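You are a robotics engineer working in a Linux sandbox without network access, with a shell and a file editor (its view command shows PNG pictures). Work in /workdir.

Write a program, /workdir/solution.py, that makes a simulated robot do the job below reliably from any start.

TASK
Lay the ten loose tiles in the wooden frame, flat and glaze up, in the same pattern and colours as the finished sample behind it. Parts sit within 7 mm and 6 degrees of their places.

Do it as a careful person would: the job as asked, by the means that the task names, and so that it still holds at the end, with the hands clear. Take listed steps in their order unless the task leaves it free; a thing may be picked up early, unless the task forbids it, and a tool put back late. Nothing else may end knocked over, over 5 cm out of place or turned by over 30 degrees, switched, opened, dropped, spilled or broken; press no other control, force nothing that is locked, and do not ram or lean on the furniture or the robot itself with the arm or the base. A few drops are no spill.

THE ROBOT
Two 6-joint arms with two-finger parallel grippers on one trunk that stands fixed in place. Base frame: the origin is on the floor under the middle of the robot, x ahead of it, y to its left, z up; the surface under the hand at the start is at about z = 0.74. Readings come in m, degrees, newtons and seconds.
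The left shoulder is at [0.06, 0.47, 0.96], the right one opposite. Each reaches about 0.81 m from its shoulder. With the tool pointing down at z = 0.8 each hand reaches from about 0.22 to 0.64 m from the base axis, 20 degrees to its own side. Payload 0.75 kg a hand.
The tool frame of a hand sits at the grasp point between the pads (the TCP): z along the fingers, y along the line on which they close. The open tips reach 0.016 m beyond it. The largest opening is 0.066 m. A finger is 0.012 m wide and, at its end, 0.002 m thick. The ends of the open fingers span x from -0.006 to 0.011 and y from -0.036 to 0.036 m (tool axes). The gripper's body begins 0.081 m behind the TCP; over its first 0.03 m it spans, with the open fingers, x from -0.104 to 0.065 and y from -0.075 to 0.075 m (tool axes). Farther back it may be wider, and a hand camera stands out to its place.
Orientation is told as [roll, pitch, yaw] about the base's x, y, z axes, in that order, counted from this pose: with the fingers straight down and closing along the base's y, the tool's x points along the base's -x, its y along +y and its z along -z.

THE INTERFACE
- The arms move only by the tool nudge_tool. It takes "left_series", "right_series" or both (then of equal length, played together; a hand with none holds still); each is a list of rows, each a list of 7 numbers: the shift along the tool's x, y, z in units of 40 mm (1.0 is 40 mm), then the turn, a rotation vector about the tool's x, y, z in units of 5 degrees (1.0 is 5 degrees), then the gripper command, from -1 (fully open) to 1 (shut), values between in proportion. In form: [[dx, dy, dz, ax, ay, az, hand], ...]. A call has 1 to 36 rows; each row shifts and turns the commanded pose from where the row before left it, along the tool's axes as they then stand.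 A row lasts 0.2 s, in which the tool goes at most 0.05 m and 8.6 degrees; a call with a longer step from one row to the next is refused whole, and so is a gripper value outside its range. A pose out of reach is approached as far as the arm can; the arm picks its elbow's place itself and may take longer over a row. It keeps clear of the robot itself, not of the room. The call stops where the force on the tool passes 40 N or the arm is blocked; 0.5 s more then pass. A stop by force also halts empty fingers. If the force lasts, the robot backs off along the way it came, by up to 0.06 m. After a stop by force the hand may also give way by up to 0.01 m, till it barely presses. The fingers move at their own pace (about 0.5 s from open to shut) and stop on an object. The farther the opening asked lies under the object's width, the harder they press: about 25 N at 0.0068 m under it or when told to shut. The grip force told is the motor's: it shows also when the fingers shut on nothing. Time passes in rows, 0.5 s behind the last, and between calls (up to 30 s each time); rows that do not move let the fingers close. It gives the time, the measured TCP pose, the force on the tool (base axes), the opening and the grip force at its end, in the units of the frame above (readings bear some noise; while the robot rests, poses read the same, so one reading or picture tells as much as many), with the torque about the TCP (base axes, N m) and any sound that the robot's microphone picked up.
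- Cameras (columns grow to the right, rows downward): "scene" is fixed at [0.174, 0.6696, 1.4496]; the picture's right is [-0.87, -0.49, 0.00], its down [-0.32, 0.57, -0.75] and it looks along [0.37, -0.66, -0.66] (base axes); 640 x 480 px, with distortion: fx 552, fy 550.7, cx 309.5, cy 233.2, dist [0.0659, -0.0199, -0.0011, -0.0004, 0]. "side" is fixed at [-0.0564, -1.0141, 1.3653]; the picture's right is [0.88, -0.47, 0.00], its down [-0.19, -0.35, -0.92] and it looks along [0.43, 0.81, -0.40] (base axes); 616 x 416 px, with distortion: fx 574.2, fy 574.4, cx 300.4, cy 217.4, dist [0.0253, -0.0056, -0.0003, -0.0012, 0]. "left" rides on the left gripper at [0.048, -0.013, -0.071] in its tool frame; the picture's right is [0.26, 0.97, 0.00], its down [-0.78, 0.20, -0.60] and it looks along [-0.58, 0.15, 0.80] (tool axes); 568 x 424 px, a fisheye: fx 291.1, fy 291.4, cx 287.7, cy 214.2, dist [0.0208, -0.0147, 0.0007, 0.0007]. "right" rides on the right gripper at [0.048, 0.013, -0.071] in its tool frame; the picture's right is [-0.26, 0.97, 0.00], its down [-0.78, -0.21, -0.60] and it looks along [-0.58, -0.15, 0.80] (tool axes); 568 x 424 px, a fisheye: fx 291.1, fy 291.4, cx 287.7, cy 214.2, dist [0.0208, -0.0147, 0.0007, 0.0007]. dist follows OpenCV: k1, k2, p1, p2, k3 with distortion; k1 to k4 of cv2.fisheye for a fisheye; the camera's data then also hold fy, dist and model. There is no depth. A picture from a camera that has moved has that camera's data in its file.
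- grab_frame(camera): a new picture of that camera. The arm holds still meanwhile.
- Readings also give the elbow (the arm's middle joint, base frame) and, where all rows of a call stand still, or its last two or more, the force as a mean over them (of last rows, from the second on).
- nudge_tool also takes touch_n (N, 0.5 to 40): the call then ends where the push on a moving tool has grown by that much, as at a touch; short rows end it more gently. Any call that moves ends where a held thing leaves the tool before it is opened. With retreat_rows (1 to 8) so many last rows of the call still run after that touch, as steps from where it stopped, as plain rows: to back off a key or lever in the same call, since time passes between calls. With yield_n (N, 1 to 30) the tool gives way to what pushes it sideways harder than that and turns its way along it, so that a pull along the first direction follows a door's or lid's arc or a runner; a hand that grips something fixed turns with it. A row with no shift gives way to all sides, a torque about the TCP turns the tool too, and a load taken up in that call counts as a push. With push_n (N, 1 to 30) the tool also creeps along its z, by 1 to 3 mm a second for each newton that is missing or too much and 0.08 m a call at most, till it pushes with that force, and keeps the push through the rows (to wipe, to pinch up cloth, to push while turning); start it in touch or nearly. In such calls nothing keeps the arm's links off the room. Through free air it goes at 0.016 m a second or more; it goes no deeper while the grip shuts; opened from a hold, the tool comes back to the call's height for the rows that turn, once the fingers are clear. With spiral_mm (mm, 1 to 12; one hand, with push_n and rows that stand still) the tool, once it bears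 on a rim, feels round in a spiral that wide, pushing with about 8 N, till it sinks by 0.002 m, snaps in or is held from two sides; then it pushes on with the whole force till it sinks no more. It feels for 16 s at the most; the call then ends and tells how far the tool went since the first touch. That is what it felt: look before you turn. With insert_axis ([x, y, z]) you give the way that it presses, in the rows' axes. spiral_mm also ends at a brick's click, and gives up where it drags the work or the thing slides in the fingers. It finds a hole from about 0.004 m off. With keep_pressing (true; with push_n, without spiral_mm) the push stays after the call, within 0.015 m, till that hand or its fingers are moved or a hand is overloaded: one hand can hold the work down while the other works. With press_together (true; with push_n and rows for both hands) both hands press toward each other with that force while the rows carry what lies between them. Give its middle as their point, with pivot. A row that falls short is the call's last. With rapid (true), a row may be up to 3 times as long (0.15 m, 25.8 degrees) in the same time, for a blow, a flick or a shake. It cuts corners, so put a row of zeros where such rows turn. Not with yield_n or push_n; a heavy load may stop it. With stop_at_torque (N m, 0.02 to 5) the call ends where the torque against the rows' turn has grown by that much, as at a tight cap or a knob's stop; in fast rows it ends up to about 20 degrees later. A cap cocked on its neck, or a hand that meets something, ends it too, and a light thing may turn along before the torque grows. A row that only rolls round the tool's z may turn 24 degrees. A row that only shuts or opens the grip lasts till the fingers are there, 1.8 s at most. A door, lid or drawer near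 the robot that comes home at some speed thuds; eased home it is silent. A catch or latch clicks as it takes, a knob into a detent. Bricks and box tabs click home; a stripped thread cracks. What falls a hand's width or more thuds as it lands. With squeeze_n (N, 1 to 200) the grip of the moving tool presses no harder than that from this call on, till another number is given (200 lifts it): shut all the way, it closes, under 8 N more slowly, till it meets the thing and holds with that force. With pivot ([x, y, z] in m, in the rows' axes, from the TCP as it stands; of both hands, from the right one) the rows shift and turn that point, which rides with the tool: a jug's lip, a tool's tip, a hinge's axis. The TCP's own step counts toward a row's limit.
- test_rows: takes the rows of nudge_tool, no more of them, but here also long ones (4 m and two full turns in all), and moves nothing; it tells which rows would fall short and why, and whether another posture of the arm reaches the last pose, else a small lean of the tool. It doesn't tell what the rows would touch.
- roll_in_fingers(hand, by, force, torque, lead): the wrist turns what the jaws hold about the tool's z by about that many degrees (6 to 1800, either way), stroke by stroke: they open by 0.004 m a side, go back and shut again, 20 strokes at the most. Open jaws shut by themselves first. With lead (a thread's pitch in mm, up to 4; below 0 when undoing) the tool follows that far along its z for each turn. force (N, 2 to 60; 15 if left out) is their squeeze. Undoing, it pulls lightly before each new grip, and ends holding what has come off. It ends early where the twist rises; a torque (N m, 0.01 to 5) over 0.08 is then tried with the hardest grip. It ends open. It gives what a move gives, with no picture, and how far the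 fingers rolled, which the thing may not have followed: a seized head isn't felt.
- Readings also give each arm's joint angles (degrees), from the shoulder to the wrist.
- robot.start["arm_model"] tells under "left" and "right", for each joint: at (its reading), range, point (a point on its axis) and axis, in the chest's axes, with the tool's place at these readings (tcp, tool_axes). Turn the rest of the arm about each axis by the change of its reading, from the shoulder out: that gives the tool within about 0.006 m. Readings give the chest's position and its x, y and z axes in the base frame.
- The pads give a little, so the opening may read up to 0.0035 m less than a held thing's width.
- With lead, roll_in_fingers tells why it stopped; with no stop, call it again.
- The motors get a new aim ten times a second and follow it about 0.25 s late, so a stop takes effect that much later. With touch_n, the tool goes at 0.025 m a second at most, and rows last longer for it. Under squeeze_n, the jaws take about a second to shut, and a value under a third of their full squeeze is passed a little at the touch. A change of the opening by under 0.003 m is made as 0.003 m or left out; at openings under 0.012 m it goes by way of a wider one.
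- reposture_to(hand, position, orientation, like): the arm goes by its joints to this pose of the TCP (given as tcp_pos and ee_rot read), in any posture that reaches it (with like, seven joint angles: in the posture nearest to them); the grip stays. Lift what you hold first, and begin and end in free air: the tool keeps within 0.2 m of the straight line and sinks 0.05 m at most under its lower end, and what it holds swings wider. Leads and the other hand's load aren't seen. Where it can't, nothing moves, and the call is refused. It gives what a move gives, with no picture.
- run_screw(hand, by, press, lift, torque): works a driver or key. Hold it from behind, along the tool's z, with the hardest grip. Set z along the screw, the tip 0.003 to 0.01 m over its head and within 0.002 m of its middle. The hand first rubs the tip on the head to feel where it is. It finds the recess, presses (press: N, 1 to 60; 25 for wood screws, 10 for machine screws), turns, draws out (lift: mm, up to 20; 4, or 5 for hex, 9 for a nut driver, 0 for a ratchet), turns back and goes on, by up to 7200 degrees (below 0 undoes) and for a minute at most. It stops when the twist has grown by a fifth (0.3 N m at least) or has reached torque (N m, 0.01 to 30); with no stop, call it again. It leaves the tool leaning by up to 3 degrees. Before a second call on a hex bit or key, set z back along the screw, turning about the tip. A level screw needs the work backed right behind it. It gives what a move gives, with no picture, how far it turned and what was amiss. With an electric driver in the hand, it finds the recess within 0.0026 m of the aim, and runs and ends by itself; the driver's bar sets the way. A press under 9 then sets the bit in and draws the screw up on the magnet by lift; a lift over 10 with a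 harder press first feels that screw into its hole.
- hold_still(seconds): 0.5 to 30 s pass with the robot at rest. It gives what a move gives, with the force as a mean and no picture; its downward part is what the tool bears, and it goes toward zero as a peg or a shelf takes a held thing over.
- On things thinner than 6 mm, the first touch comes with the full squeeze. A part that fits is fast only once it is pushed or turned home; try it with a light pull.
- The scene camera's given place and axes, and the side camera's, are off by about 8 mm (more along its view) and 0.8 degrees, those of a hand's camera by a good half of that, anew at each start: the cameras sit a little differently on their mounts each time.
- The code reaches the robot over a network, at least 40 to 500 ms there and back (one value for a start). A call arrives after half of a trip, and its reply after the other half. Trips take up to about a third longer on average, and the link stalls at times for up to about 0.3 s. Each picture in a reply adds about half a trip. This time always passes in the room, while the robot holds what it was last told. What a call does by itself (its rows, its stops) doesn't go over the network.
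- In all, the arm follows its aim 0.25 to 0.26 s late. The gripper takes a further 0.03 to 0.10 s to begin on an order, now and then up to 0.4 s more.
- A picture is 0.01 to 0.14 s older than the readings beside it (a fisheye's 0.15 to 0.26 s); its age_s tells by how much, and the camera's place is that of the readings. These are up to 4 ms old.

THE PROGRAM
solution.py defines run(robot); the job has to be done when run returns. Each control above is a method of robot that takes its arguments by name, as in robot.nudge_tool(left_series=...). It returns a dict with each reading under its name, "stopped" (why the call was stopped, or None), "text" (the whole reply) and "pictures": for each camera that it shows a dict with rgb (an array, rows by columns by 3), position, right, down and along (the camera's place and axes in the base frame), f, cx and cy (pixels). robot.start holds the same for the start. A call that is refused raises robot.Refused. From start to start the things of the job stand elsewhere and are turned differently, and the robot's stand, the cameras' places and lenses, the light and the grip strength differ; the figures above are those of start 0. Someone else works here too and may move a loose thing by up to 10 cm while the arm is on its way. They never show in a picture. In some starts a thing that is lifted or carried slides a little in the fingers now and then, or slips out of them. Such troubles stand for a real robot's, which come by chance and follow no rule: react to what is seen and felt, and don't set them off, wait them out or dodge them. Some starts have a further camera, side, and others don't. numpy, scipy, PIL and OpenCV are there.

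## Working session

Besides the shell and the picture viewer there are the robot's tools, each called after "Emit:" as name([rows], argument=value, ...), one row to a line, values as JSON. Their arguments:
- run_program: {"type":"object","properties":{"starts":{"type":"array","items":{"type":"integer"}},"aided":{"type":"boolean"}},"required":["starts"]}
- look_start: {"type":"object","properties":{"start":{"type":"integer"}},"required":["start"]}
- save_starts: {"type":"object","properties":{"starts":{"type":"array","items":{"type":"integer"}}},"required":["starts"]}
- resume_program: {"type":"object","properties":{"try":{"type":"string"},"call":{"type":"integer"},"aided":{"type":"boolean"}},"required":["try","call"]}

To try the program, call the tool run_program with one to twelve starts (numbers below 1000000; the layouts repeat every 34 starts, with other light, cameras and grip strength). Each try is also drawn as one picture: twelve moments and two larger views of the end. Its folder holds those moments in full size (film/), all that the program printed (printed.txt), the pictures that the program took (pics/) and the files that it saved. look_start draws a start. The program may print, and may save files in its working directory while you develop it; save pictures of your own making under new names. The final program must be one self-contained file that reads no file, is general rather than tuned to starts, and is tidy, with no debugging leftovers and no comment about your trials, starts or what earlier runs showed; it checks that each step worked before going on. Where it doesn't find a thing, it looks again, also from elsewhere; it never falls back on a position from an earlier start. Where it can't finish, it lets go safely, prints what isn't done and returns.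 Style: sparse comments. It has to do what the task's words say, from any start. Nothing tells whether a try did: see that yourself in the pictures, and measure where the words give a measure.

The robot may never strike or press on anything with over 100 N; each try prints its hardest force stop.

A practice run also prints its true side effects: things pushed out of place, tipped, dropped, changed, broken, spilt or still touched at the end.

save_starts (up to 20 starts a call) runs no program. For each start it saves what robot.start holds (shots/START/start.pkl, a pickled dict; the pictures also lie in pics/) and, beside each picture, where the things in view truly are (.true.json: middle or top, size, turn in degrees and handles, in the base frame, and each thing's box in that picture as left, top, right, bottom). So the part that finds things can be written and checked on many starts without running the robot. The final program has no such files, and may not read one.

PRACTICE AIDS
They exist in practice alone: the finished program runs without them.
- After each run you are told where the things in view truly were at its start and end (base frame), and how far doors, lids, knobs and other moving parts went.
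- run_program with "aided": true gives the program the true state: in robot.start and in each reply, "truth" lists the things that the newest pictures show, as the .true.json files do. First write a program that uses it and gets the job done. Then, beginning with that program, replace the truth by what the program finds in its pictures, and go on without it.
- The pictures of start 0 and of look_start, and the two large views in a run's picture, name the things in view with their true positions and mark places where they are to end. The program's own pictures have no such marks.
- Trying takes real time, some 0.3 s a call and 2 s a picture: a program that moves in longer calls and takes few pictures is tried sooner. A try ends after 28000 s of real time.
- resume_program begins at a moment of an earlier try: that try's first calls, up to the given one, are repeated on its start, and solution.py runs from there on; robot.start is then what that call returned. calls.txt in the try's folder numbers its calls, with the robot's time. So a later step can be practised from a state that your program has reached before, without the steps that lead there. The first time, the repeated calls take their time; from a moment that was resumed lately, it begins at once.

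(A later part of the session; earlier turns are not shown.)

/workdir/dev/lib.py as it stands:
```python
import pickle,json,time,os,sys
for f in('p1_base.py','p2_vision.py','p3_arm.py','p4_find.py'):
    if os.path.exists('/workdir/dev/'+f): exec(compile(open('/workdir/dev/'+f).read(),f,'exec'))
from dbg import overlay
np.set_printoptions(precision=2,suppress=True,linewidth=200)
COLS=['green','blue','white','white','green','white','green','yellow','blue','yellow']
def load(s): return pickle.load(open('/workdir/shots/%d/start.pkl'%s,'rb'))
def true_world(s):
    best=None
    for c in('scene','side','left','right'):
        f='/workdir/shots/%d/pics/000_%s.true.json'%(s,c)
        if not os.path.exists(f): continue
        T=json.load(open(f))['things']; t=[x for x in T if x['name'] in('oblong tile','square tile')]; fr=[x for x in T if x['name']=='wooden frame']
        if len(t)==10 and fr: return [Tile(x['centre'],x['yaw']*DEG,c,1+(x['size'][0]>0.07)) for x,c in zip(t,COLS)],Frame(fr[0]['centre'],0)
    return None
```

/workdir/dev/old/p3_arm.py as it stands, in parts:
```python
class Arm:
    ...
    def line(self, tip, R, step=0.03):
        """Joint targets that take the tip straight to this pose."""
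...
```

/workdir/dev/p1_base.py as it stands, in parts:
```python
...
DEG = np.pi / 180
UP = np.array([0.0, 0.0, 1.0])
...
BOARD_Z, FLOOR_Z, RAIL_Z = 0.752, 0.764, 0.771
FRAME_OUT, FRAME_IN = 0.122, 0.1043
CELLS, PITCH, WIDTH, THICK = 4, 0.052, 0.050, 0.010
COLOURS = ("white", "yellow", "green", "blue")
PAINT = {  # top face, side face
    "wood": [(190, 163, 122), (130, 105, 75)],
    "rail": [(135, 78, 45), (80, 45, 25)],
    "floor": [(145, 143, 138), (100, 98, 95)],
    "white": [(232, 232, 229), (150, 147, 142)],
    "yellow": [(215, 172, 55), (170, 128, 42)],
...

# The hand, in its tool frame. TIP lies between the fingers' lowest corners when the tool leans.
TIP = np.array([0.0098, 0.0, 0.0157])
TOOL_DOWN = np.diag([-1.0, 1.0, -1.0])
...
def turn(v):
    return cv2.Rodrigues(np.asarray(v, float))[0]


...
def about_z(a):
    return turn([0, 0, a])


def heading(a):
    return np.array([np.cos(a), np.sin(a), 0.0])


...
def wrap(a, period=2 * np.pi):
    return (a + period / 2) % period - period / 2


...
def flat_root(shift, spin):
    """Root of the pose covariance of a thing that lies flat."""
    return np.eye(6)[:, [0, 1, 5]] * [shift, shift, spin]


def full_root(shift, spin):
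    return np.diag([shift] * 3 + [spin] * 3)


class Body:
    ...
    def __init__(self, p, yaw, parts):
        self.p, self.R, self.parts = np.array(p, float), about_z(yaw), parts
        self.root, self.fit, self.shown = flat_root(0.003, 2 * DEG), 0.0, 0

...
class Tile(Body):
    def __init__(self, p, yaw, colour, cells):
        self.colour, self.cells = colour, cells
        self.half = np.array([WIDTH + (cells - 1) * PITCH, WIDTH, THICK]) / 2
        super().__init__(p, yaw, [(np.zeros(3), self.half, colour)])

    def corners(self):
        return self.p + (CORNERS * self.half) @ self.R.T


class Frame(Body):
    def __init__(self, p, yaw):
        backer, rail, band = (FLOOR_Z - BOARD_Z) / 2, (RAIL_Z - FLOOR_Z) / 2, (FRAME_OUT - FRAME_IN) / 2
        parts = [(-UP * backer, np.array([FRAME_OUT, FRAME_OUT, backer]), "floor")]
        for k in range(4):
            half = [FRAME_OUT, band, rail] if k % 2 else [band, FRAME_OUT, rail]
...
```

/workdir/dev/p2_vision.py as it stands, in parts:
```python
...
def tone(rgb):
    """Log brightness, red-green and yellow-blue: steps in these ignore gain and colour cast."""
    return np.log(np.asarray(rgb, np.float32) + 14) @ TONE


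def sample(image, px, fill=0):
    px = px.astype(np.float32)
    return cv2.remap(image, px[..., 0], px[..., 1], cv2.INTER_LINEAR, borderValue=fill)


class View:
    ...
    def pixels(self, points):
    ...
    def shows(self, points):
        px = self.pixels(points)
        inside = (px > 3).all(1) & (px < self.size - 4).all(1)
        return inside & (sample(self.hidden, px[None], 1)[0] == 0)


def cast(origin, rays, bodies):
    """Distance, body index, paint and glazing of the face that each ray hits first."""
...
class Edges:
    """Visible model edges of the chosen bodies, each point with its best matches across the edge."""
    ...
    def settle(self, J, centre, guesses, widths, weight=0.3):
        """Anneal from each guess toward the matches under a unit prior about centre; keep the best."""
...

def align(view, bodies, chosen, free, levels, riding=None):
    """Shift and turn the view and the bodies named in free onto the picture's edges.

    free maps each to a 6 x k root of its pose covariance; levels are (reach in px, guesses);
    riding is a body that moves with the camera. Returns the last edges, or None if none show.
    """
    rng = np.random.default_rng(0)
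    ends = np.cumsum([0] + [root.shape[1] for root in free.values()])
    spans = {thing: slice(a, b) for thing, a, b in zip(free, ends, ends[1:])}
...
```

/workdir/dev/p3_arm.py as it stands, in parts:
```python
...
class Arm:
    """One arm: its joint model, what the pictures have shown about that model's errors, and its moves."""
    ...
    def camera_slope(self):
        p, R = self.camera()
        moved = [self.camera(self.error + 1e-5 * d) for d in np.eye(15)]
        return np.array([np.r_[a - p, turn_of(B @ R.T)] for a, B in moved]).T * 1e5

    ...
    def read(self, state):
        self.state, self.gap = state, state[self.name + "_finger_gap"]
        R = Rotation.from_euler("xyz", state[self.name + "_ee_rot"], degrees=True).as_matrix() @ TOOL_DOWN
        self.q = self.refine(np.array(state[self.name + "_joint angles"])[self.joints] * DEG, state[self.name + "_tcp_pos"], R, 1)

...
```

View /workdir/view/a.png

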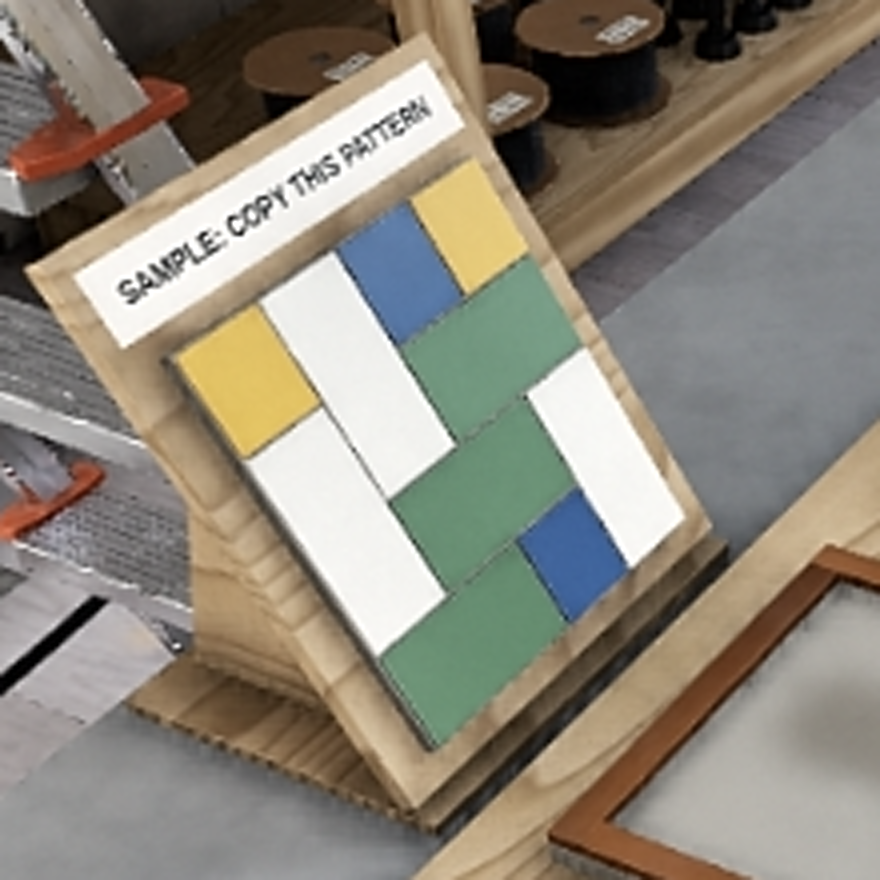

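```bash
cd /workdir/dev; cat > smp2.py <<'E'
from lib import *
from scipy.optimize import least_squares
v=View(load(0)['pictures']['scene']); v.p,v.R=pickle.load(open('/tmp/v0.pkl','rb'))
px=(np.array([(174,358),(470,157),(688,522),(436,750)])+.5)/4-.5+[80,40]
def pts(x):
    up=np.array([np.cos(x[2]),0,np.sin(x[2])]); return np.array([[x[0],0.01,x[1]]])+np.array([a*up+b*np.array([0,1,0]) for a,b in((1,1),(1,-1),(-1,-1),(-1,1))])*x[3]
r=least_squares(lambda x:(v.pixels(pts(x))-px).ravel(),[0.8,0.86,1,0.103]); print(r.x*[1e3,1e3,1/DEG,1e3],r.fun)
for s in range(40):
    for c in('scene','side','left','right'):
        f='/workdir/shots/%d/pics/000_%s.true.json'%(s,c)
        T=json.load(open(f))['things']; x=[t for t in T if 'sample' in t['name']]; fr=[t for t in T if 'frame' in t['name']]
        if x and fr: print(s,c,np.array(x[0]['centre'])-fr[0]['centre'],x[0]['yaw'],end=' | '); break
E
python3 smp2.py
```

```text
[792.39 861.78  59.9  102.79] [-0.52  0.31  0.66  0.06 -0.67 -0.67  0.53  0.2 ]
15 scene [0.28 0.03 0.11] -90.0 | 
```

```bash
cd /workdir/dev; cat > smp3.py <<'E'
from lib import *
ims=[]
for s in range(40):
    w=true_world(s)
    if w is None: continue
    tiles,frame=w; bodies=tiles+[frame]; best=None
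    for c in('scene','side'):
        v=View(load(s)['pictures'][c]); e=align(v,bodies,bodies,{v:full_root(0.01,DEG)},((20,40),(5,1),(3,1)))
        up=np.array([np.cos(60*DEG),0,np.sin(60*DEG)]); o=frame.p*[1,1,0]+[0.2474,0,0.8618]
        g=np.linspace(0.16,-0.16,120); P=o+g[:,None,None]*up+g[None,:,None]*np.array([0,1,0])
        im=sample(v.rgb,v.pixels(P)).astype(np.uint8).copy(); cv2.putText(im,'%d'%s,(2,12),0,0.45,(255,0,0),1); cv2.rectangle(im,(21,21),(98,98),(255,0,255),1); ims.append(im)
ims+=[ims[0]*0]*(-len(ims)%10)
cv2.imwrite('/workdir/view/a.png',np.vstack([np.hstack(ims[i:i+10]) for i in range(0,len(ims),10)])[:,:,::-1])
E
python3 smp3.py
```

```text
(no output)
```

View /workdir/view/a.png

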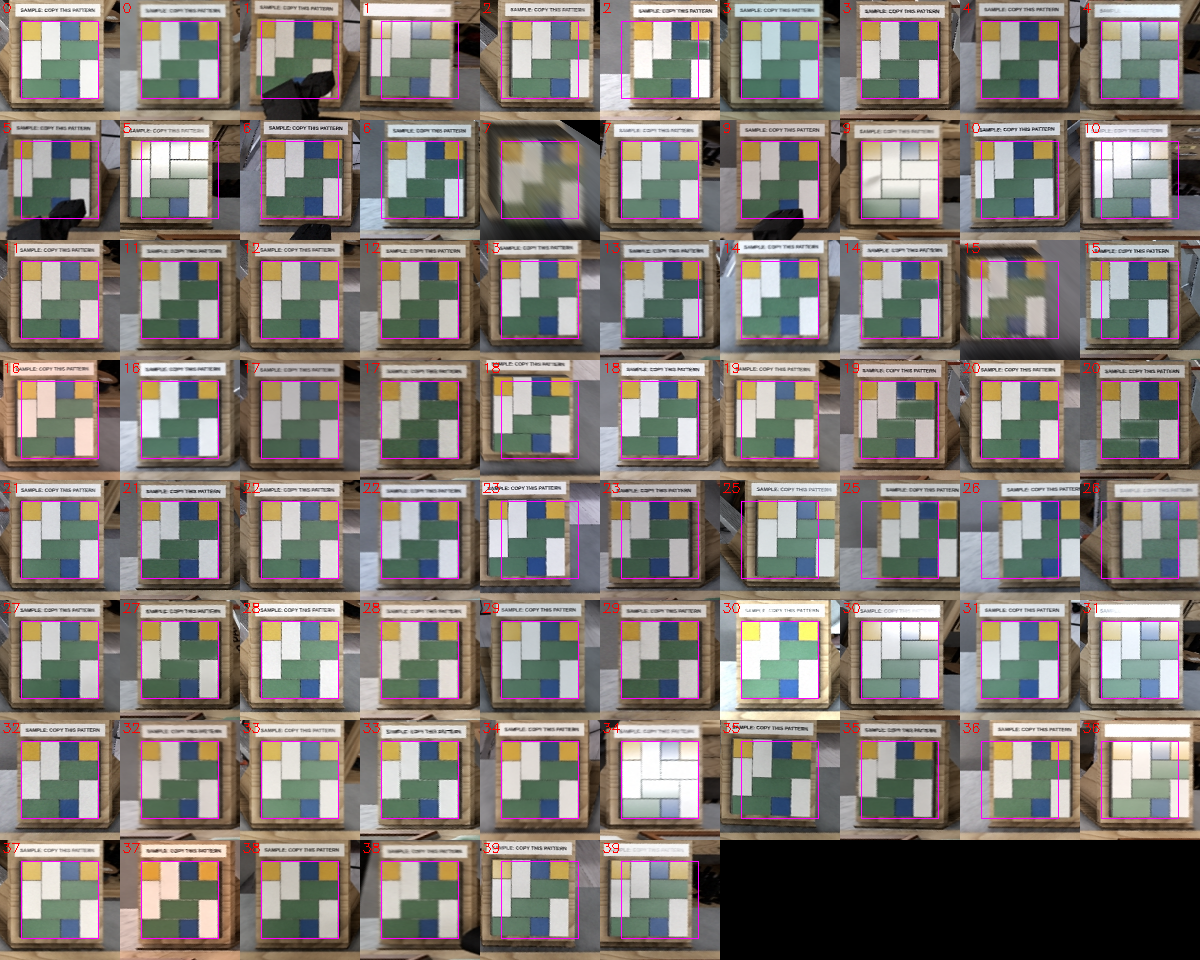

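```bash
cd /workdir/dev; cat > mkviews.py <<'E'
from lib import *
out=[]
for s in range(40):
    w=true_world(s)
    if w is None: continue
    tiles,frame=w; bodies=tiles+[frame]; st=load(s)
    class Rb: start=st
    for c in('scene','side','left','right'):
        v=View(st['pictures'][c])
        if c in('scene','side'): e=align(v,bodies,bodies,{v:full_root(0.01,DEG)},((20,40),(5,1),(3,1)))
        else:
            a=Arm(Rb,c); root=a.camera_slope()*a.DOUBT
            e=align(v,bodies,bodies,{v:root},((70,300),(20,30),(5,1),(3,1)))
        out.append((s,c,v.p,v.R,e.fit.mean() if e else 0,e.count if e else 0))
pickle.dump(out,open('views.pkl','wb'))
for c in('scene','side','left','right'): print(c,[(o[0],round(o[4],2),o[5]) for o in out if o[1]==c and o[4]<0.6])
E
time python3 mkviews.py
cat > col.py <<'E'
from lib import *
import matplotlib; matplotlib.use('Agg'); import matplotlib.pyplot as plt
E
python3 -c "import matplotlib" 2>&1 | tail -1
```

```text
scene [(9, np.float64(0.58), 755)]
side []
left []
right [(13, np.float64(0.25), 66)]
ModuleNotFoundError: No module named 'matplotlib'
real	0m16.863s
user	0m27.547s
sys	0m0.176s
```

```bash
cd /workdir/dev; cat > col.py <<'E'
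from lib import *
V=pickle.load(open('views.pkl','rb'))
def face(v,bodies,b,pts):
    ok=v.shows(pts); d=np.linalg.norm(pts-v.p,axis=1); ok&=cast(v.p,(pts-v.p)/d[:,None],bodies)[0]>d-0.002
    return tone(sample(v.rgb,v.pixels(pts[ok])[None])[0]) if ok.sum()>5 else None
g=np.array([(a,b) for a in np.linspace(-.8,.8,7) for b in np.linspace(-.8,.8,7)])
img=np.full((3,500,420,3),255,np.uint8); rgb={'white':(120,120,120),'yellow':(0,180,230),'green':(0,160,0),'blue':(220,60,0),'wood':(30,70,130),'floor':(0,0,0)}
def dot(k,c,name): cv2.circle(img[k],(int(230+c[1]*400),int(290-c[2]*240)),2,rgb[name],-1)
W=[];F=[]
for s,c,p,R,fit,n in V:
    if fit<0.5: continue
    tiles,frame=true_world(s); bodies=tiles+[frame]; v=View(load(s)['pictures'][c]); v.p,v.R=p,R
    fl=face(v,bodies,frame,frame.p+np.c_[g*0.1,np.zeros(49)]); wd=face(v,bodies,None,frame.p+np.c_[g*[0.16,0.5],np.full(49,-0.012)])
    if fl is None or wd is None: continue
    fl=np.median(fl,0); wd=np.median(wd,0); W.append(wd); F.append(fl); dot(0,fl,'floor'); dot(0,wd,'wood'); dot(1,wd-fl,'wood')
    for t in tiles:
        x=face(v,bodies,t,t.p+np.c_[g*t.half[:2],np.full(49,0.005)]@t.R.T)
        if x is None: continue
        x=np.median(x,0); dot(0,x,t.colour); dot(1,x-fl,t.colour); dot(2,x-wd+[0,0.12,0.3],t.colour)
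W=np.array(W);F=np.array(F); print(W.mean(0),W.std(0),F.mean(0),F.std(0),(W-F).std(0))
for k in range(3): cv2.line(img[k],(230,0),(230,500),(200,200,200)); cv2.line(img[k],(0,290),(420,290),(200,200,200))
cv2.imwrite('/workdir/view/a.png',np.hstack(img))
E
python3 col.py
```

```text
[2.95 0.11 0.21] [0.06 0.03 0.04] [2.96 0.01 0.03] [0.1  0.03 0.03] [0.08 0.01 0.02]
```

View /workdir/view/a.png

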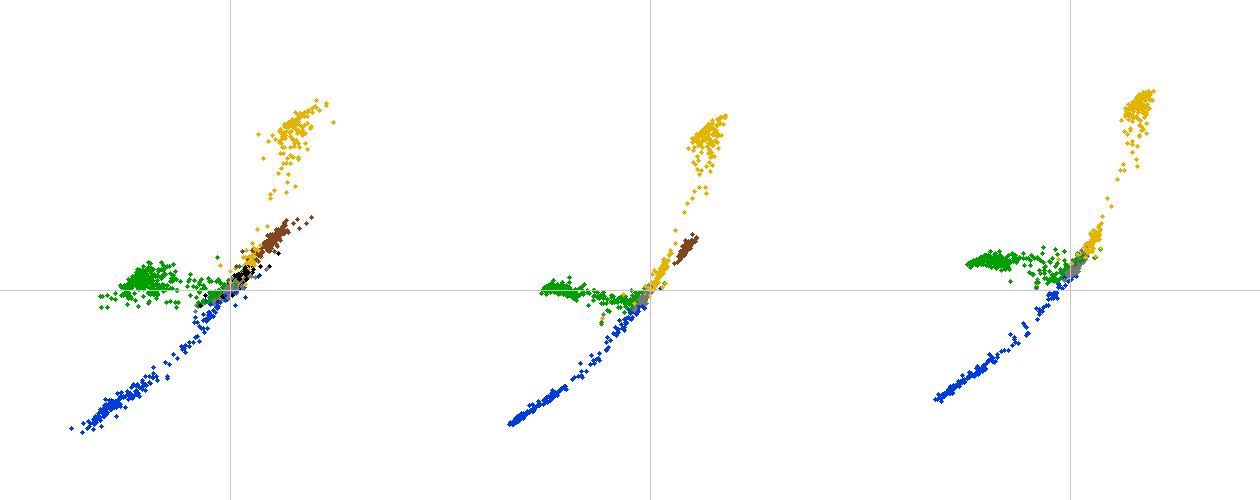

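```bash
cd /workdir/dev; python3 - <<'E'
s=open('p2_vision.py').read()
a=s.index('def align(')
s=s[:a]+'''def align(view, bodies, chosen, free, levels):
    """Shift and turn the view and the bodies named in free onto the picture's edges.

    free maps each to a 6 x k root of its pose covariance; levels are (reach in px, guesses).
    A body moves with its carrier. Returns the last edges, or None if none show.
    """
    rng = np.random.default_rng(0)
    ends = np.cumsum([0] + [root.shape[1] for root in free.values()])
    spans = {thing: slice(a, b) for thing, a, b in zip(free, ends, ends[1:])}
    moved, edges = np.zeros(ends[-1]), None
    for reach, tries in levels:
        found = Edges(view, bodies, chosen, reach)
        if not found.count:
            break
        edges, columns = found, []
        for thing, root in free.items():
            rides = np.array([thing in (body, body.carrier) for body in bodies])[edges.owner] - float(thing is view)
            columns.append(np.c_[edges.slope, np.cross(edges.points - thing.p, edges.slope)] @ root * rides[:, None])
        J = np.hstack(columns)
        guesses = rng.normal(size=(tries, len(moved)))
        guesses[0] = 0
        guesses *= min(1.3, 0.45 * reach / (np.sqrt(((guesses @ J.T) ** 2).mean()) + 1e-9))
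        step = edges.settle(J, -moved, guesses, np.geomspace(max(reach / 4, 1.3), max(reach / 25, 1.1), 9))
        moved += step
        for thing, root in free.items():
            twist = root @ step[spans[thing]]
            Q, pivot = turn(twist[3:]), thing.p
            for part in [thing] + [body for body in bodies if body.carrier is thing]:
                part.p, part.R = pivot + Q @ (part.p - pivot) + twist[:3], Q @ part.R
    if edges:
        spread = np.linalg.inv(edges.info)
        edges.moved = {thing: moved[span] for thing, span in spans.items()}
        edges.narrow = {thing: np.linalg.cholesky(spread[span, span]) for thing, span in spans.items()}
    return edges
'''
open('p2_vision.py','w').write(s)
s=open('p1_base.py').read()
s=s.replace("self.root, self.fit, self.shown = flat_root(0.003, 2 * DEG), 0.0, 0","self.root, self.carrier = flat_root(0.003, 2 * DEG), None\n        self.fit, self.shown, self.missed = 0.0, 0, 0")
s=s.replace('''    def __init__(self, p, yaw, colour, cells):
        self.colour, self.cells = colour, cells
        self.half = np.array([WIDTH + (cells - 1) * PITCH, WIDTH, THICK]) / 2
        super().__init__(p, yaw, [(np.zeros(3), self.half, colour)])
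''','''    def __init__(self, p, yaw, colour, cells):
        self.cells, self.hues = cells, np.zeros(len(COLOURS))
        self.half = np.array([WIDTH + (cells - 1) * PITCH, WIDTH, THICK]) / 2
        super().__init__(p, yaw, [(np.zeros(3), self.half, colour)])

    @property
    def colour(self):
        return self.parts[0][2]

    def paint(self, hues):
        """Glare only ever pales a glaze, so the strongest hue seen counts."""
        self.hues = np.maximum(self.hues, hues)
        self.parts = [(np.zeros(3), self.half, COLOURS[self.hues.argmax()])]
''')
s=s.replace('''
# The hand, in''','''GLAZES = np.array([[0.16, 0.68], [-0.22, 0.04], [-0.30, -0.48]])  # chroma of the colours after white
WOOD = np.array([0.115, 0.22])
SAMPLE_SLOPE, SAMPLE_Z = 60 * DEG, 0.862

# The hand, in''')
open('p1_base.py','w').write(s)
E
cat > p4_find.py <<'E'
def grid(a, b):
    return np.stack(np.meshgrid(a, b, indexing="ij"), -1).reshape(-1, 2)


def visible_tones(view, bodies, points):
    distance = np.linalg.norm(points - view.p, axis=1)
    clear = view.shows(points) & (cast(view.p, (points - view.p) / distance[:, None], bodies)[0] > distance - 0.002)
    return tone(sample(view.rgb, view.pixels(points)[None])[0])[clear]


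def wood_tone(view, bodies, frame):
    """The board's tone, which serves as the picture's white balance; None if little of it shows."""
    flat = grid(np.linspace(-0.13, 0.13, 14), np.linspace(-0.4, 0.4, 40))
    tones = visible_tones(view, bodies, frame.p + np.c_[flat, np.full(len(flat), BOARD_Z - FLOOR_Z)] @ frame.R.T)
    return np.median(tones, 0) if len(tones) > 30 else None


def hues_of(chroma):
    """How much of each glaze's colour a chroma shows; white gets a fixed share."""
    size = np.linalg.norm(GLAZES, axis=1)
    along = chroma @ GLAZES.T / size
    across = np.sqrt(np.maximum((chroma ** 2).sum(-1)[..., None] - along ** 2, 0))
    return np.insert(np.clip((along - across) / size, 0, 1), 0, 0.36, axis=-1)


def tile_hues(view, bodies, tile, wood):
    """Hues of a tile's top and of those sides that show large enough, and the top's tone."""
    flat = grid(np.linspace(-0.75, 0.75, 7), np.linspace(-0.75, 0.75, 5))
    top = visible_tones(view, bodies, tile.p + (np.c_[flat, np.ones(len(flat))] * tile.half) @ tile.R.T)
    if len(top) < 12:
        return hues_of(np.zeros(2)), None
    hues = np.percentile(hues_of(top[:, 1:] - wood[1:] + WOOD), 60, axis=0)
    for k in range(4):
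        line = heading(k * np.pi / 2) + np.linspace(-0.7, 0.7, 9)[:, None] * heading((k + 1) * np.pi / 2)
        line = tile.p + (line * tile.half + UP * 0.001) @ tile.R.T
        side = visible_tones(view, bodies, line)
        if len(side) > 6 and np.linalg.norm(view.pixels(line[4]) - view.pixels(line[4] + UP * THICK)) > 9:
            hues = np.maximum(hues, 0.6 * hues_of(np.median(side, 0)[1:] - wood[1:] + WOOD))
    return hues, np.median(top, 0)


def edge_maps(view, centre, yaw, span, cell, length):
    """Tone steps across x and across y, averaged along that length, on a level plane seen from above."""
    n, k = int(2 * span / cell) | 1, int(length / cell) | 1
    u = (np.arange(n) - n // 2) * cell
    px = view.pixels(centre + np.c_[grid(u, u), np.zeros(n * n)] @ about_z(yaw).T).reshape(n, n, 2)
    tones, hidden = tone(sample(cv2.GaussianBlur(view.rgb, (0, 0), 0.7), px)), sample(view.hidden, px, 1)
    for angle in np.arange(0, 90, 5):
        M = cv2.getRotationMatrix2D((n // 2, n // 2), -float(angle), 1)
        turned, blind = cv2.warpAffine(tones, M, (n, n)), cv2.warpAffine(hidden, M, (n, n), borderValue=1)
        maps = []
        for axis, box in enumerate(((k, 1), (1, k))):
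            step = sum(np.roll(turned, -d, axis) - np.roll(turned, d, axis) for d in (1, 2)) / 2
            maps.append(cv2.blur(step * (cv2.blur(blind, (5, 5)) < 0.01)[..., None], box))
        yield yaw + angle * DEG, maps


def peaks(score, least, yaw, centre, cell):
    spots = np.argwhere((score > least) & (score == cv2.dilate(score, np.ones((15, 15), np.uint8))))
    return [(score[i, j], centre + about_z(yaw) @ [(i - len(score) // 2) * cell, (j - len(score) // 2) * cell, 0])
            for i, j in spots]


def frame_in(view, centre, span):
    """The best fitting frame within that span of a place, or None."""
    cell, found, centre = 0.004, [], np.r_[centre[:2], RAIL_Z]
    step = tone(PAINT["rail"][0]) - tone(PAINT["floor"][0])
    inner, outer = round(FRAME_IN / cell), round(FRAME_OUT / cell)
    for yaw, maps in edge_maps(view, centre, 0, span + FRAME_OUT, cell, 0.18):
        sides = []
        for axis, sign in itertools.product((0, 1), (1, -1)):
            inward = cv2.dilate(sign * maps[axis] @ step, np.ones((3, 3), np.uint8))
            outward = cv2.dilate(-sign * maps[axis] @ step, np.ones((3, 3), np.uint8))
            sides.append(np.clip(np.minimum(np.roll(inward, -sign * inner, axis), 1.5 * np.roll(outward, -sign * outer, axis))
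                                 / (step @ step), 0, 0.8))
        found += [(*spot, yaw) for spot in peaks(np.mean(sides, 0), 0.2, yaw, centre, cell)]
    best = None
    for _, p, yaw in sorted(found, key=lambda spot: -spot[0])[:4]:
        frame = Frame(p, wrap(yaw, np.pi / 2))
        edges = align(view, [frame], [frame], {frame: flat_root(0.005, 3 * DEG)}, ((10, 10), (4, 1), (3, 1)))
        if edges and edges.count > 80:
            frame.fit, frame.shown = edges.fit.mean(), edges.count
            if best is None or frame.fit > best.fit:
                best = frame
    return best


def tile_spots(view, centre, span, height):
    """Places, turns and cell counts where the view shows the outline of a tile's top at that height."""
    cell, found, centre = 0.0025, [], np.r_[centre[:2], height]
    half = round(WIDTH / 2 / cell)
    for yaw, maps in edge_maps(view, centre, 0, span, cell, 0.036):
        steps = [np.tanh(np.sqrt(np.einsum("ijk,ijk->ij", m, m)) / 0.17) for m in maps]
        shapes = [(1, yaw, 0, [np.roll(steps[axis], d, axis) for axis in (0, 1) for d in (half, -half)])]
        for axis in (0, 1):
            sides = [np.roll(steps[axis], d, axis) for d in (2 * half, -2 * half)]
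            sides += [np.roll(steps[1 - axis], (d, e), (0, 1)) for d in (half, -half) for e in (half, -half)]
            shapes.append((2, yaw + axis * np.pi / 2, 0.5 * steps[axis], sides))
        inside = 0.3 * np.maximum(*steps)
        for cells, long_way, seam, sides in shapes:
            score = (np.mean(sides, 0) + np.min(sides, 0)) / 2 - np.maximum(seam, inside)
            found += [(*spot, long_way, cells) for spot in peaks(score, 0.38, yaw, centre, cell)]
    kept = []
    for spot in sorted(found, key=lambda spot: -spot[0]):
        if all(np.linalg.norm(spot[1] - other[1]) > 0.012 or spot[3] != other[3] for other in kept):
            kept.append(spot)
    return kept[:24]


def read_sample(view, frame):
    """Hues of the sample's cells and the strength of the seams below and right of them; None if not in view."""
    def spread(u, v, yaw):
        return (u[..., None] * np.array([np.cos(SAMPLE_SLOPE), 0, np.sin(SAMPLE_SLOPE)])
                + v[..., None] * np.array([0.0, 1.0, 0.0])) @ about_z(yaw).T

    tones = tone(cv2.GaussianBlur(view.rgb, (0, 0), 0.7))
    steep = np.sqrt(sum((cv2.Sobel(tones, -1, *d) ** 2).sum(2) for d in ((1, 0), (0, 1))))
    steep = cv2.GaussianBlur(np.tanh(steep / 0.3) * (1 - view.hidden), (0, 0), 1)
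    middles = ((CELLS - 1) / 2 - np.arange(CELLS)) * PITCH
    lines, runs = (CELLS / 2 - np.arange(CELLS + 1)) * PITCH, (middles[:, None] + [-0.012, 0.012]).ravel()
    on, off = (np.vstack([grid(a, runs), grid(runs, a)]) for a in (lines, middles))
    weights = np.r_[np.full(len(on), 1 / len(on)), np.full(len(off), -1 / len(off))]
    centre, yaw = np.r_[frame.p[:2] + [0.25, 0], SAMPLE_Z], 0
    for shifts, spins in ((grid(np.arange(-0.08, 0.081, 0.006), np.arange(-0.15, 0.151, 0.004)), np.arange(-12, 13, 4)),
                          (grid(*[np.arange(-0.006, 0.007, 0.0015)] * 2), np.arange(-3, 3.1, 1))):
        centres, turns = centre + np.c_[shifts, np.zeros(len(shifts))], yaw + spins * DEG
        scores = np.array([sample(steep, view.pixels(centres[:, None] + spread(*np.vstack([on, off]).T, a))) @ weights
                           for a in turns])
        i, j = np.unravel_index(scores.argmax(), scores.shape)
        centre, yaw = centres[j], turns[i]
    cells = grid(middles, middles)[:, None] + grid(*[np.linspace(-0.016, 0.016, 4)] * 2)
    cells = centre + spread(cells[..., 0], cells[..., 1], yaw)
    if scores.max() < 0.35 or view.shows(cells.reshape(-1, 3)).mean() < 0.97:
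        return None
    chroma = sample(tones, view.pixels(cells))[..., 1:]
    plain = np.median(chroma, axis=1)
    white = plain[np.linalg.norm(plain, axis=1).argmin()]
    seams = [[sample(steep, view.pixels(centre + spread(*(grid(middles, middles) + side).T, yaw))[None])[0]
              for side in sides] for sides in ([(-PITCH / 2, d) for d in (-0.015, 0, 0.015)],
                                               [(d, -PITCH / 2) for d in (-0.015, 0, 0.015)])]
    return np.median(hues_of(chroma - white), axis=1), np.median(seams, axis=1), scores.max(), centre, yaw
E
cat > t_find.py <<'E'
from lib import *
V=pickle.load(open('views.pkl','rb')); mode=sys.argv[1]
PAT='YWBYWWGGWGGWGGBW'; tt=0
for s,c,p,R,fit,n in V:
    if fit<0.5: continue
    tiles,frame=true_world(s); bodies=tiles+[frame]; v=View(load(s)['pictures'][c]); t0=time.time()
    if mode=='frame':
        if c not in('scene','side'): continue
        f=frame_in(v,np.array([0.55,0]),0.3)
        print(s,c,None if f is None else(round(f.fit,2),f.shown,np.round((f.p-frame.p)*1e3)[:2].tolist(),round(f.yaw/DEG,1)),end=' | ')
    v.p,v.R=p,R
    if mode=='sample':
        r=read_sample(v,frame)
        if r is None: print(s,c,'none',end=' | '); continue
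        got=''.join('WYGB'[k] for k in r[0].argmax(1)); print(s,c,'ok' if got==PAT else got,round(r[2],2),np.round((r[3]-frame.p)*1e3)[:2].tolist(),round(r[4]/DEG),end=' | ')
    tt+=time.time()-t0
print(tt)
E
python3 t_find.py frame | sed 's/np.float64//g'; python3 t_find.py sample| sed 's/np.float64//g'
```

```text
0 scene ((0.61), 497, [13.0, -23.0], (0.5)) | 0 side ((0.52), 383, [-18.0, -35.0], (0.3)) | 1 scene ((0.63), 283, [9.0, -3.0], (-0.1)) | 1 side ((0.66), 458, [-13.0, 7.0], (-0.6)) | 2 scene ((0.63), 492, [10.0, -21.0], (0.2)) | 2 side ((0.75), 470, [-1.0, 2.0], (-0.1)) | 3 scene ((0.81), 479, [1.0, -1.0], (-1.0)) | 3 side ((0.79), 505, [5.0, 6.0], (0.2)) | 4 scene ((0.55), 455, [-3.0, -6.0], (0.3)) | 4 side ((0.84), 367, [11.0, -5.0], (0.0)) | 5 scene None | 5 side ((0.73), 489, [-9.0, 12.0], (0.1)) | 6 scene None | 6 side ((0.75), 491, [4.0, -4.0], (-0.3)) | 7 scene ((0.54), 615, [5.0, 9.0], (1.0)) | 7 side ((0.83), 448, [10.0, -1.0], (0.1)) | 9 scene None | 9 side ((0.74), 472, [8.0, -13.0], (-0.6)) | 10 scene ((0.57), 523, [-9.0, 5.0], (0.6)) | 10 side ((0.84), 445, [-8.0, 9.0], (-0.1)) | 11 scene ((0.62), 487, [7.0, 9.0], (-0.9)) | 11 side ((0.63), 355, [-7.0, -28.0], (-0.1)) | 12 scene ((0.8), 493, [3.0, -10.0], (-0.4)) | 12 side ((0.68), 481, [-4.0, -1.0], (0.1)) | 13 scene ((0.81), 423, [10.0, -6.0], (0.7)) | 13 side ((0.62), 380, [-33.0, -27.0], (0.8)) | 14 scene ((0.55), 328, [11.0, -1.0], (0.2)) | 14 side ((0.65), 354, [18.0, 25.0], (-0.1)) | 15 scene ((0.71), 493, [9.0, 11.0], (0.4)) | 15 side ((0.43), 526, [-7.0, -36.0], (-0.0)) | 16 scene ((0.82), 500, [9.0, -1.0], (0.0)) | 16 side ((0.64), 371, [-10.0, 11.0], (-0.2)) | 17 scene ((0.84), 446, [10.0, 12.0], (0.4)) | 17 side ((0.7), 340, [11.0, 22.0], (0.4)) | 18 scene ((0.78), 439, [-2.0, -20.0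], (-0.2)) | 18 side ((0.73), 458, [2.0, 11.0], (-0.2)) | 19 scene ((0.57), 501, [-10.0, 10.0], (-0.2)) | 19 side ((0.66), 477, [5.0, 15.0], (0.1)) | 20 scene ((0.83), 486, [15.0, 7.0], (0.3)) | 20 side ((0.77), 499, [-2.0, -10.0], (0.0)) | 21 scene ((0.6), 519, [19.0, -17.0], (0.9)) | 21 side ((0.74), 481, [9.0, 12.0], (-0.1)) | 22 scene ((0.77), 446, [4.0, 3.0], (-0.4)) | 22 side ((0.61), 363, [-9.0, -8.0], (-0.2)) | 23 scene ((0.85), 490, [5.0, -1.0], (-0.7)) | 23 side ((0.72), 486, [2.0, 10.0], (-0.2)) | 25 scene ((0.81), 527, [4.0, -14.0], (0.4)) | 25 side ((0.75), 481, [-4.0, -0.0], (0.5)) | 26 scene ((0.64), 511, [1.0, 18.0], (0.0)) | 26 side ((0.81), 461, [2.0, 1.0], (-0.2)) | 27 scene ((0.78), 419, [-18.0, 5.0], (-1.0)) | 27 side ((0.68), 375, [-18.0, -28.0], (0.1)) | 28 scene ((0.61), 500, [-1.0, 15.0], (-0.3)) | 28 side ((0.74), 353, [0.0, -3.0], (-0.2)) | 29 scene ((0.61), 300, [-3.0, 1.0], (0.7)) | 29 side ((0.73), 460, [4.0, 12.0], (0.0)) | 30 scene ((0.54), 570, [-4.0, -6.0], (0.6)) | 30 side ((0.86), 509, [8.0, 4.0], (0.2)) | 31 scene ((0.65), 512, [13.0, 6.0], (-0.0)) | 31 side ((0.89), 470, [-9.0, -7.0], (-0.5)) | 32 scene ((0.64), 512, [-9.0, 9.0], (-0.5)) | 32 side ((0.71), 350, [-6.0, -6.0], (0.5)) | 33 scene ((0.65), 557, [-12.0, -2.0], (-0.2)) | 33 side ((0.78), 349, [0.0, -0.0], (-0.5)) | 34 scene ((0.48), 389, [-5.0, -8.0], (0.5)) | 34 side ((0.9), 376, [-2.0, -13.0], (-0.0)) | 35 scene ((0.85), 491, [-4.0, -1.0], (0.5)) | 35 side ((0.74), 354, [-4.0, 5.0], (-0.1)) | 36 scene ((0.65), 472, [-5.0, -7.0], (0.1)) | 36 side ((0.86), 461, [-4.0, -2.0], (0.5)) | 37 scene ((0.68), 476, [8.0, -11.0], (-0.8)) | 37 side ((0.75), 363, [3.0, -0.0], (-0.1)) | 38 scene ((0.77), 494, [3.0, 9.0], (-0.5)) | 38 side ((0.7), 354, [1.0, -10.0], (-0.4)) | 39 scene ((0.74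), 284, [-19.0, 4.0], (0.3)) | 39 side ((0.86), 457, [2.0, -1.0], (-0.1)) | 8.528581619262695
0 scene ok 0.72 [248.0, -0.0] 0 | 0 side ok 0.64 [250.0, 2.0] 0 | 0 left YWBYWWGGWGGWWWWW 0.65 [251.0, -0.0] 0 | 0 right ok 0.63 [251.0, 2.0] 0 | 1 scene none | 1 side WWWWWWWWWGGWGGBW 0.61 [256.0, 17.0] -2 | 1 left none | 1 right none | 2 scene ok 0.68 [251.0, -31.0] -1 | 2 side ok 0.64 [251.0, -29.0] 0 | 2 left YWBYWWGGWGGWWWWW 0.58 [254.0, -31.0] 0 | 2 right none | 3 scene ok 0.71 [248.0, -2.0] 0 | 3 side ok 0.69 [250.0, 2.0] 0 | 3 left none | 3 right none | 4 scene ok 0.63 [248.0, 1.0] 0 | 4 side YWWWWWGGWGGWGGBW 0.58 [250.0, -2.0] 0 | 4 left YWBYWWGGWGGWWWWW 0.57 [251.0, -0.0] 1 | 4 right none | 5 scene none | 5 side WWWWWWWWWWWWGGBW 0.62 [254.0, 22.0] -1 | 5 left YWBYWWGGWGGWWWWW 0.59 [257.0, 24.0] 0 | 5 right none | 6 scene ok 0.6 [256.0, -8.0] -1 | 6 side ok 0.65 [257.0, -5.0] -1 | 6 left YWBYWWGGWGGWWWBW 0.64 [259.0, -8.0] 0 | 6 right none | 7 scene none | 7 side ok 0.69 [248.0, -2.0] 0 | 7 left none | 7 right none | 9 scene none | 9 side WWWWWWWWWWWWGWWW 0.63 [251.0, -5.0] 0 | 9 left none | 9 right none | 10 scene ok 0.68 [253.0, 21.0] 1 | 10 side WWWWWWWWWWWWGGBW 0.61 [254.0, 15.0] 2 | 10 left YWBYWWGGWGGWGWBW 0.66 [256.0, 18.0] 2 | 10 right none | 11 scene ok 0.65 [248.0, -2.0] 0 | 11 side ok 0.58 [248.0, 2.0] 0 | 11 left none | 11 right none | 12 scene ok 0.65 [248.0, -2.0] 0 | 12 side ok 0.67 [248.0, 2.0] 0 | 12 left none | 12 right none | 13 scene ok 0.66 [256.0, -3.0] 1 | 13 side ok 0.66 [257.0, -1.0] 0 | 13 left YWBYWWGGWGGWWWWW 0.64 [259.0, -2.0] 1 | 14 scene ok 0.64 [254.0, 2.0] 0 | 14 side ok 0.63 [256.0, 4.0] 0 | 14 left none | 14 right none | 15 scene none | 15 side ok 0.67 [251.0, 32.0] 0 | 15 left none | 15 right none | 16 scene YWWYWWWWWWWWWWBW 0.71 [254.0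, 6.0] 1 | 16 side ok 0.63 [254.0, 9.0] 0 | 16 left ok 0.63 [259.0, 8.0] 1 | 16 right none | 17 scene ok 0.69 [248.0, -0.0] 0 | 17 side ok 0.5 [250.0, 4.0] 0 | 17 left none | 17 right none | 18 scene ok 0.69 [257.0, 13.0] 0 | 18 side ok 0.7 [259.0, 15.0] 0 | 18 left WYWBWWWGWWGGWWWW 0.4 [262.0, 66.0] 0 | 18 right none | 19 scene ok 0.7 [251.0, 10.0] -1 | 19 side ok 0.65 [253.0, 13.0] -1 | 19 left ok 0.67 [256.0, 10.0] 0 | 19 right none | 20 scene ok 0.66 [248.0, -0.0] 0 | 20 side ok 0.57 [250.0, 2.0] 0 | 20 left YWBYWWGGWGGWWWBW 0.51 [251.0, -0.0] 1 | 20 right none | 21 scene ok 0.66 [248.0, -0.0] 0 | 21 side ok 0.6 [250.0, 4.0] 0 | 21 left none | 21 right none | 22 scene ok 0.67 [248.0, -2.0] 0 | 22 side ok 0.58 [250.0, 4.0] 0 | 22 left none | 22 right none | 23 scene ok 0.7 [253.0, 32.0] 1 | 23 side ok 0.66 [254.0, 34.0] 0 | 23 left ok 0.6 [257.0, 32.0] 1 | 23 right none | 25 scene ok 0.71 [254.0, -48.0] -1 | 25 side ok 0.67 [254.0, -46.0] -1 | 25 left none | 25 right ok 0.62 [257.0, -46.0] 0 | 26 scene ok 0.68 [251.0, -55.0] 1 | 26 side ok 0.57 [251.0, -59.0] 1 | 26 left none | 26 right none | 27 scene ok 0.68 [248.0, -0.0] 0 | 27 side ok 0.65 [250.0, 2.0] 0 | 27 left YWBYWWGGWGGWWWWW 0.63 [251.0, -0.0] 1 | 27 right none | 28 scene ok 0.65 [248.0, -2.0] 0 | 28 side ok 0.58 [250.0, 5.0] 0 | 28 left ok 0.63 [253.0, -0.0] 0 | 28 right none | 29 scene ok 0.72 [248.0, -0.0] 0 | 29 side ok 0.59 [248.0, 2.0] 0 | 29 left none | 29 right none | 30 scene ok 0.65 [247.0, 1.0] 0 | 30 side WWWWWWWWWGGWGGBW 0.68 [251.0, -3.0] 0 | 30 left none | 30 right none | 31 scene ok 0.71 [247.0, 1.0] 0 | 31 side WWWWWWWWWGGWGGBW 0.66 [250.0, -2.0] 0 | 31 left none | 31 right none | 32 scene ok 0.59 [248.0, 2.0] 0 | 32 side ok 0.61 [251.0, 5.0] 0 | 32 left ok 0.66 [251.0, -0.0] 0 | 32 right none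 | 33 scene ok 0.7 [250.0, -2.0] 0 | 33 side ok 0.63 [250.0, 4.0] 0 | 33 left YWBYWWGGWGGWGWWW 0.63 [250.0, -0.0] 0 | 33 right none | 34 scene ok 0.69 [248.0, -0.0] 0 | 34 side WWWWWWWWWWWWWWWW 0.58 [254.0, -7.0] 0 | 34 left none | 34 right none | 35 scene ok 0.67 [254.0, 18.0] -2 | 35 side ok 0.61 [257.0, 23.0] -2 | 35 left YWBYWWGGWGGWGWWW 0.62 [257.0, 18.0] -2 | 35 right none | 36 scene ok 0.65 [251.0, -28.0] 0 | 36 side WWWWWWWWWWWWWWBW 0.64 [251.0, -31.0] -1 | 36 left none | 36 right none | 37 scene ok 0.67 [248.0, -2.0] 0 | 37 side ok 0.62 [248.0, 2.0] 0 | 37 left none | 37 right none | 38 scene ok 0.69 [248.0, 1.0] 0 | 38 side ok 0.57 [251.0, 7.0] 0 | 38 left none | 38 right none | 39 scene ok 0.68 [254.0, 24.0] -1 | 39 side YWWWWWGGWGGWGGBW 0.64 [254.0, 22.0] -1 | 39 left ok 0.65 [257.0, 24.0] -1 | 39 right none | 11.883345365524292
```

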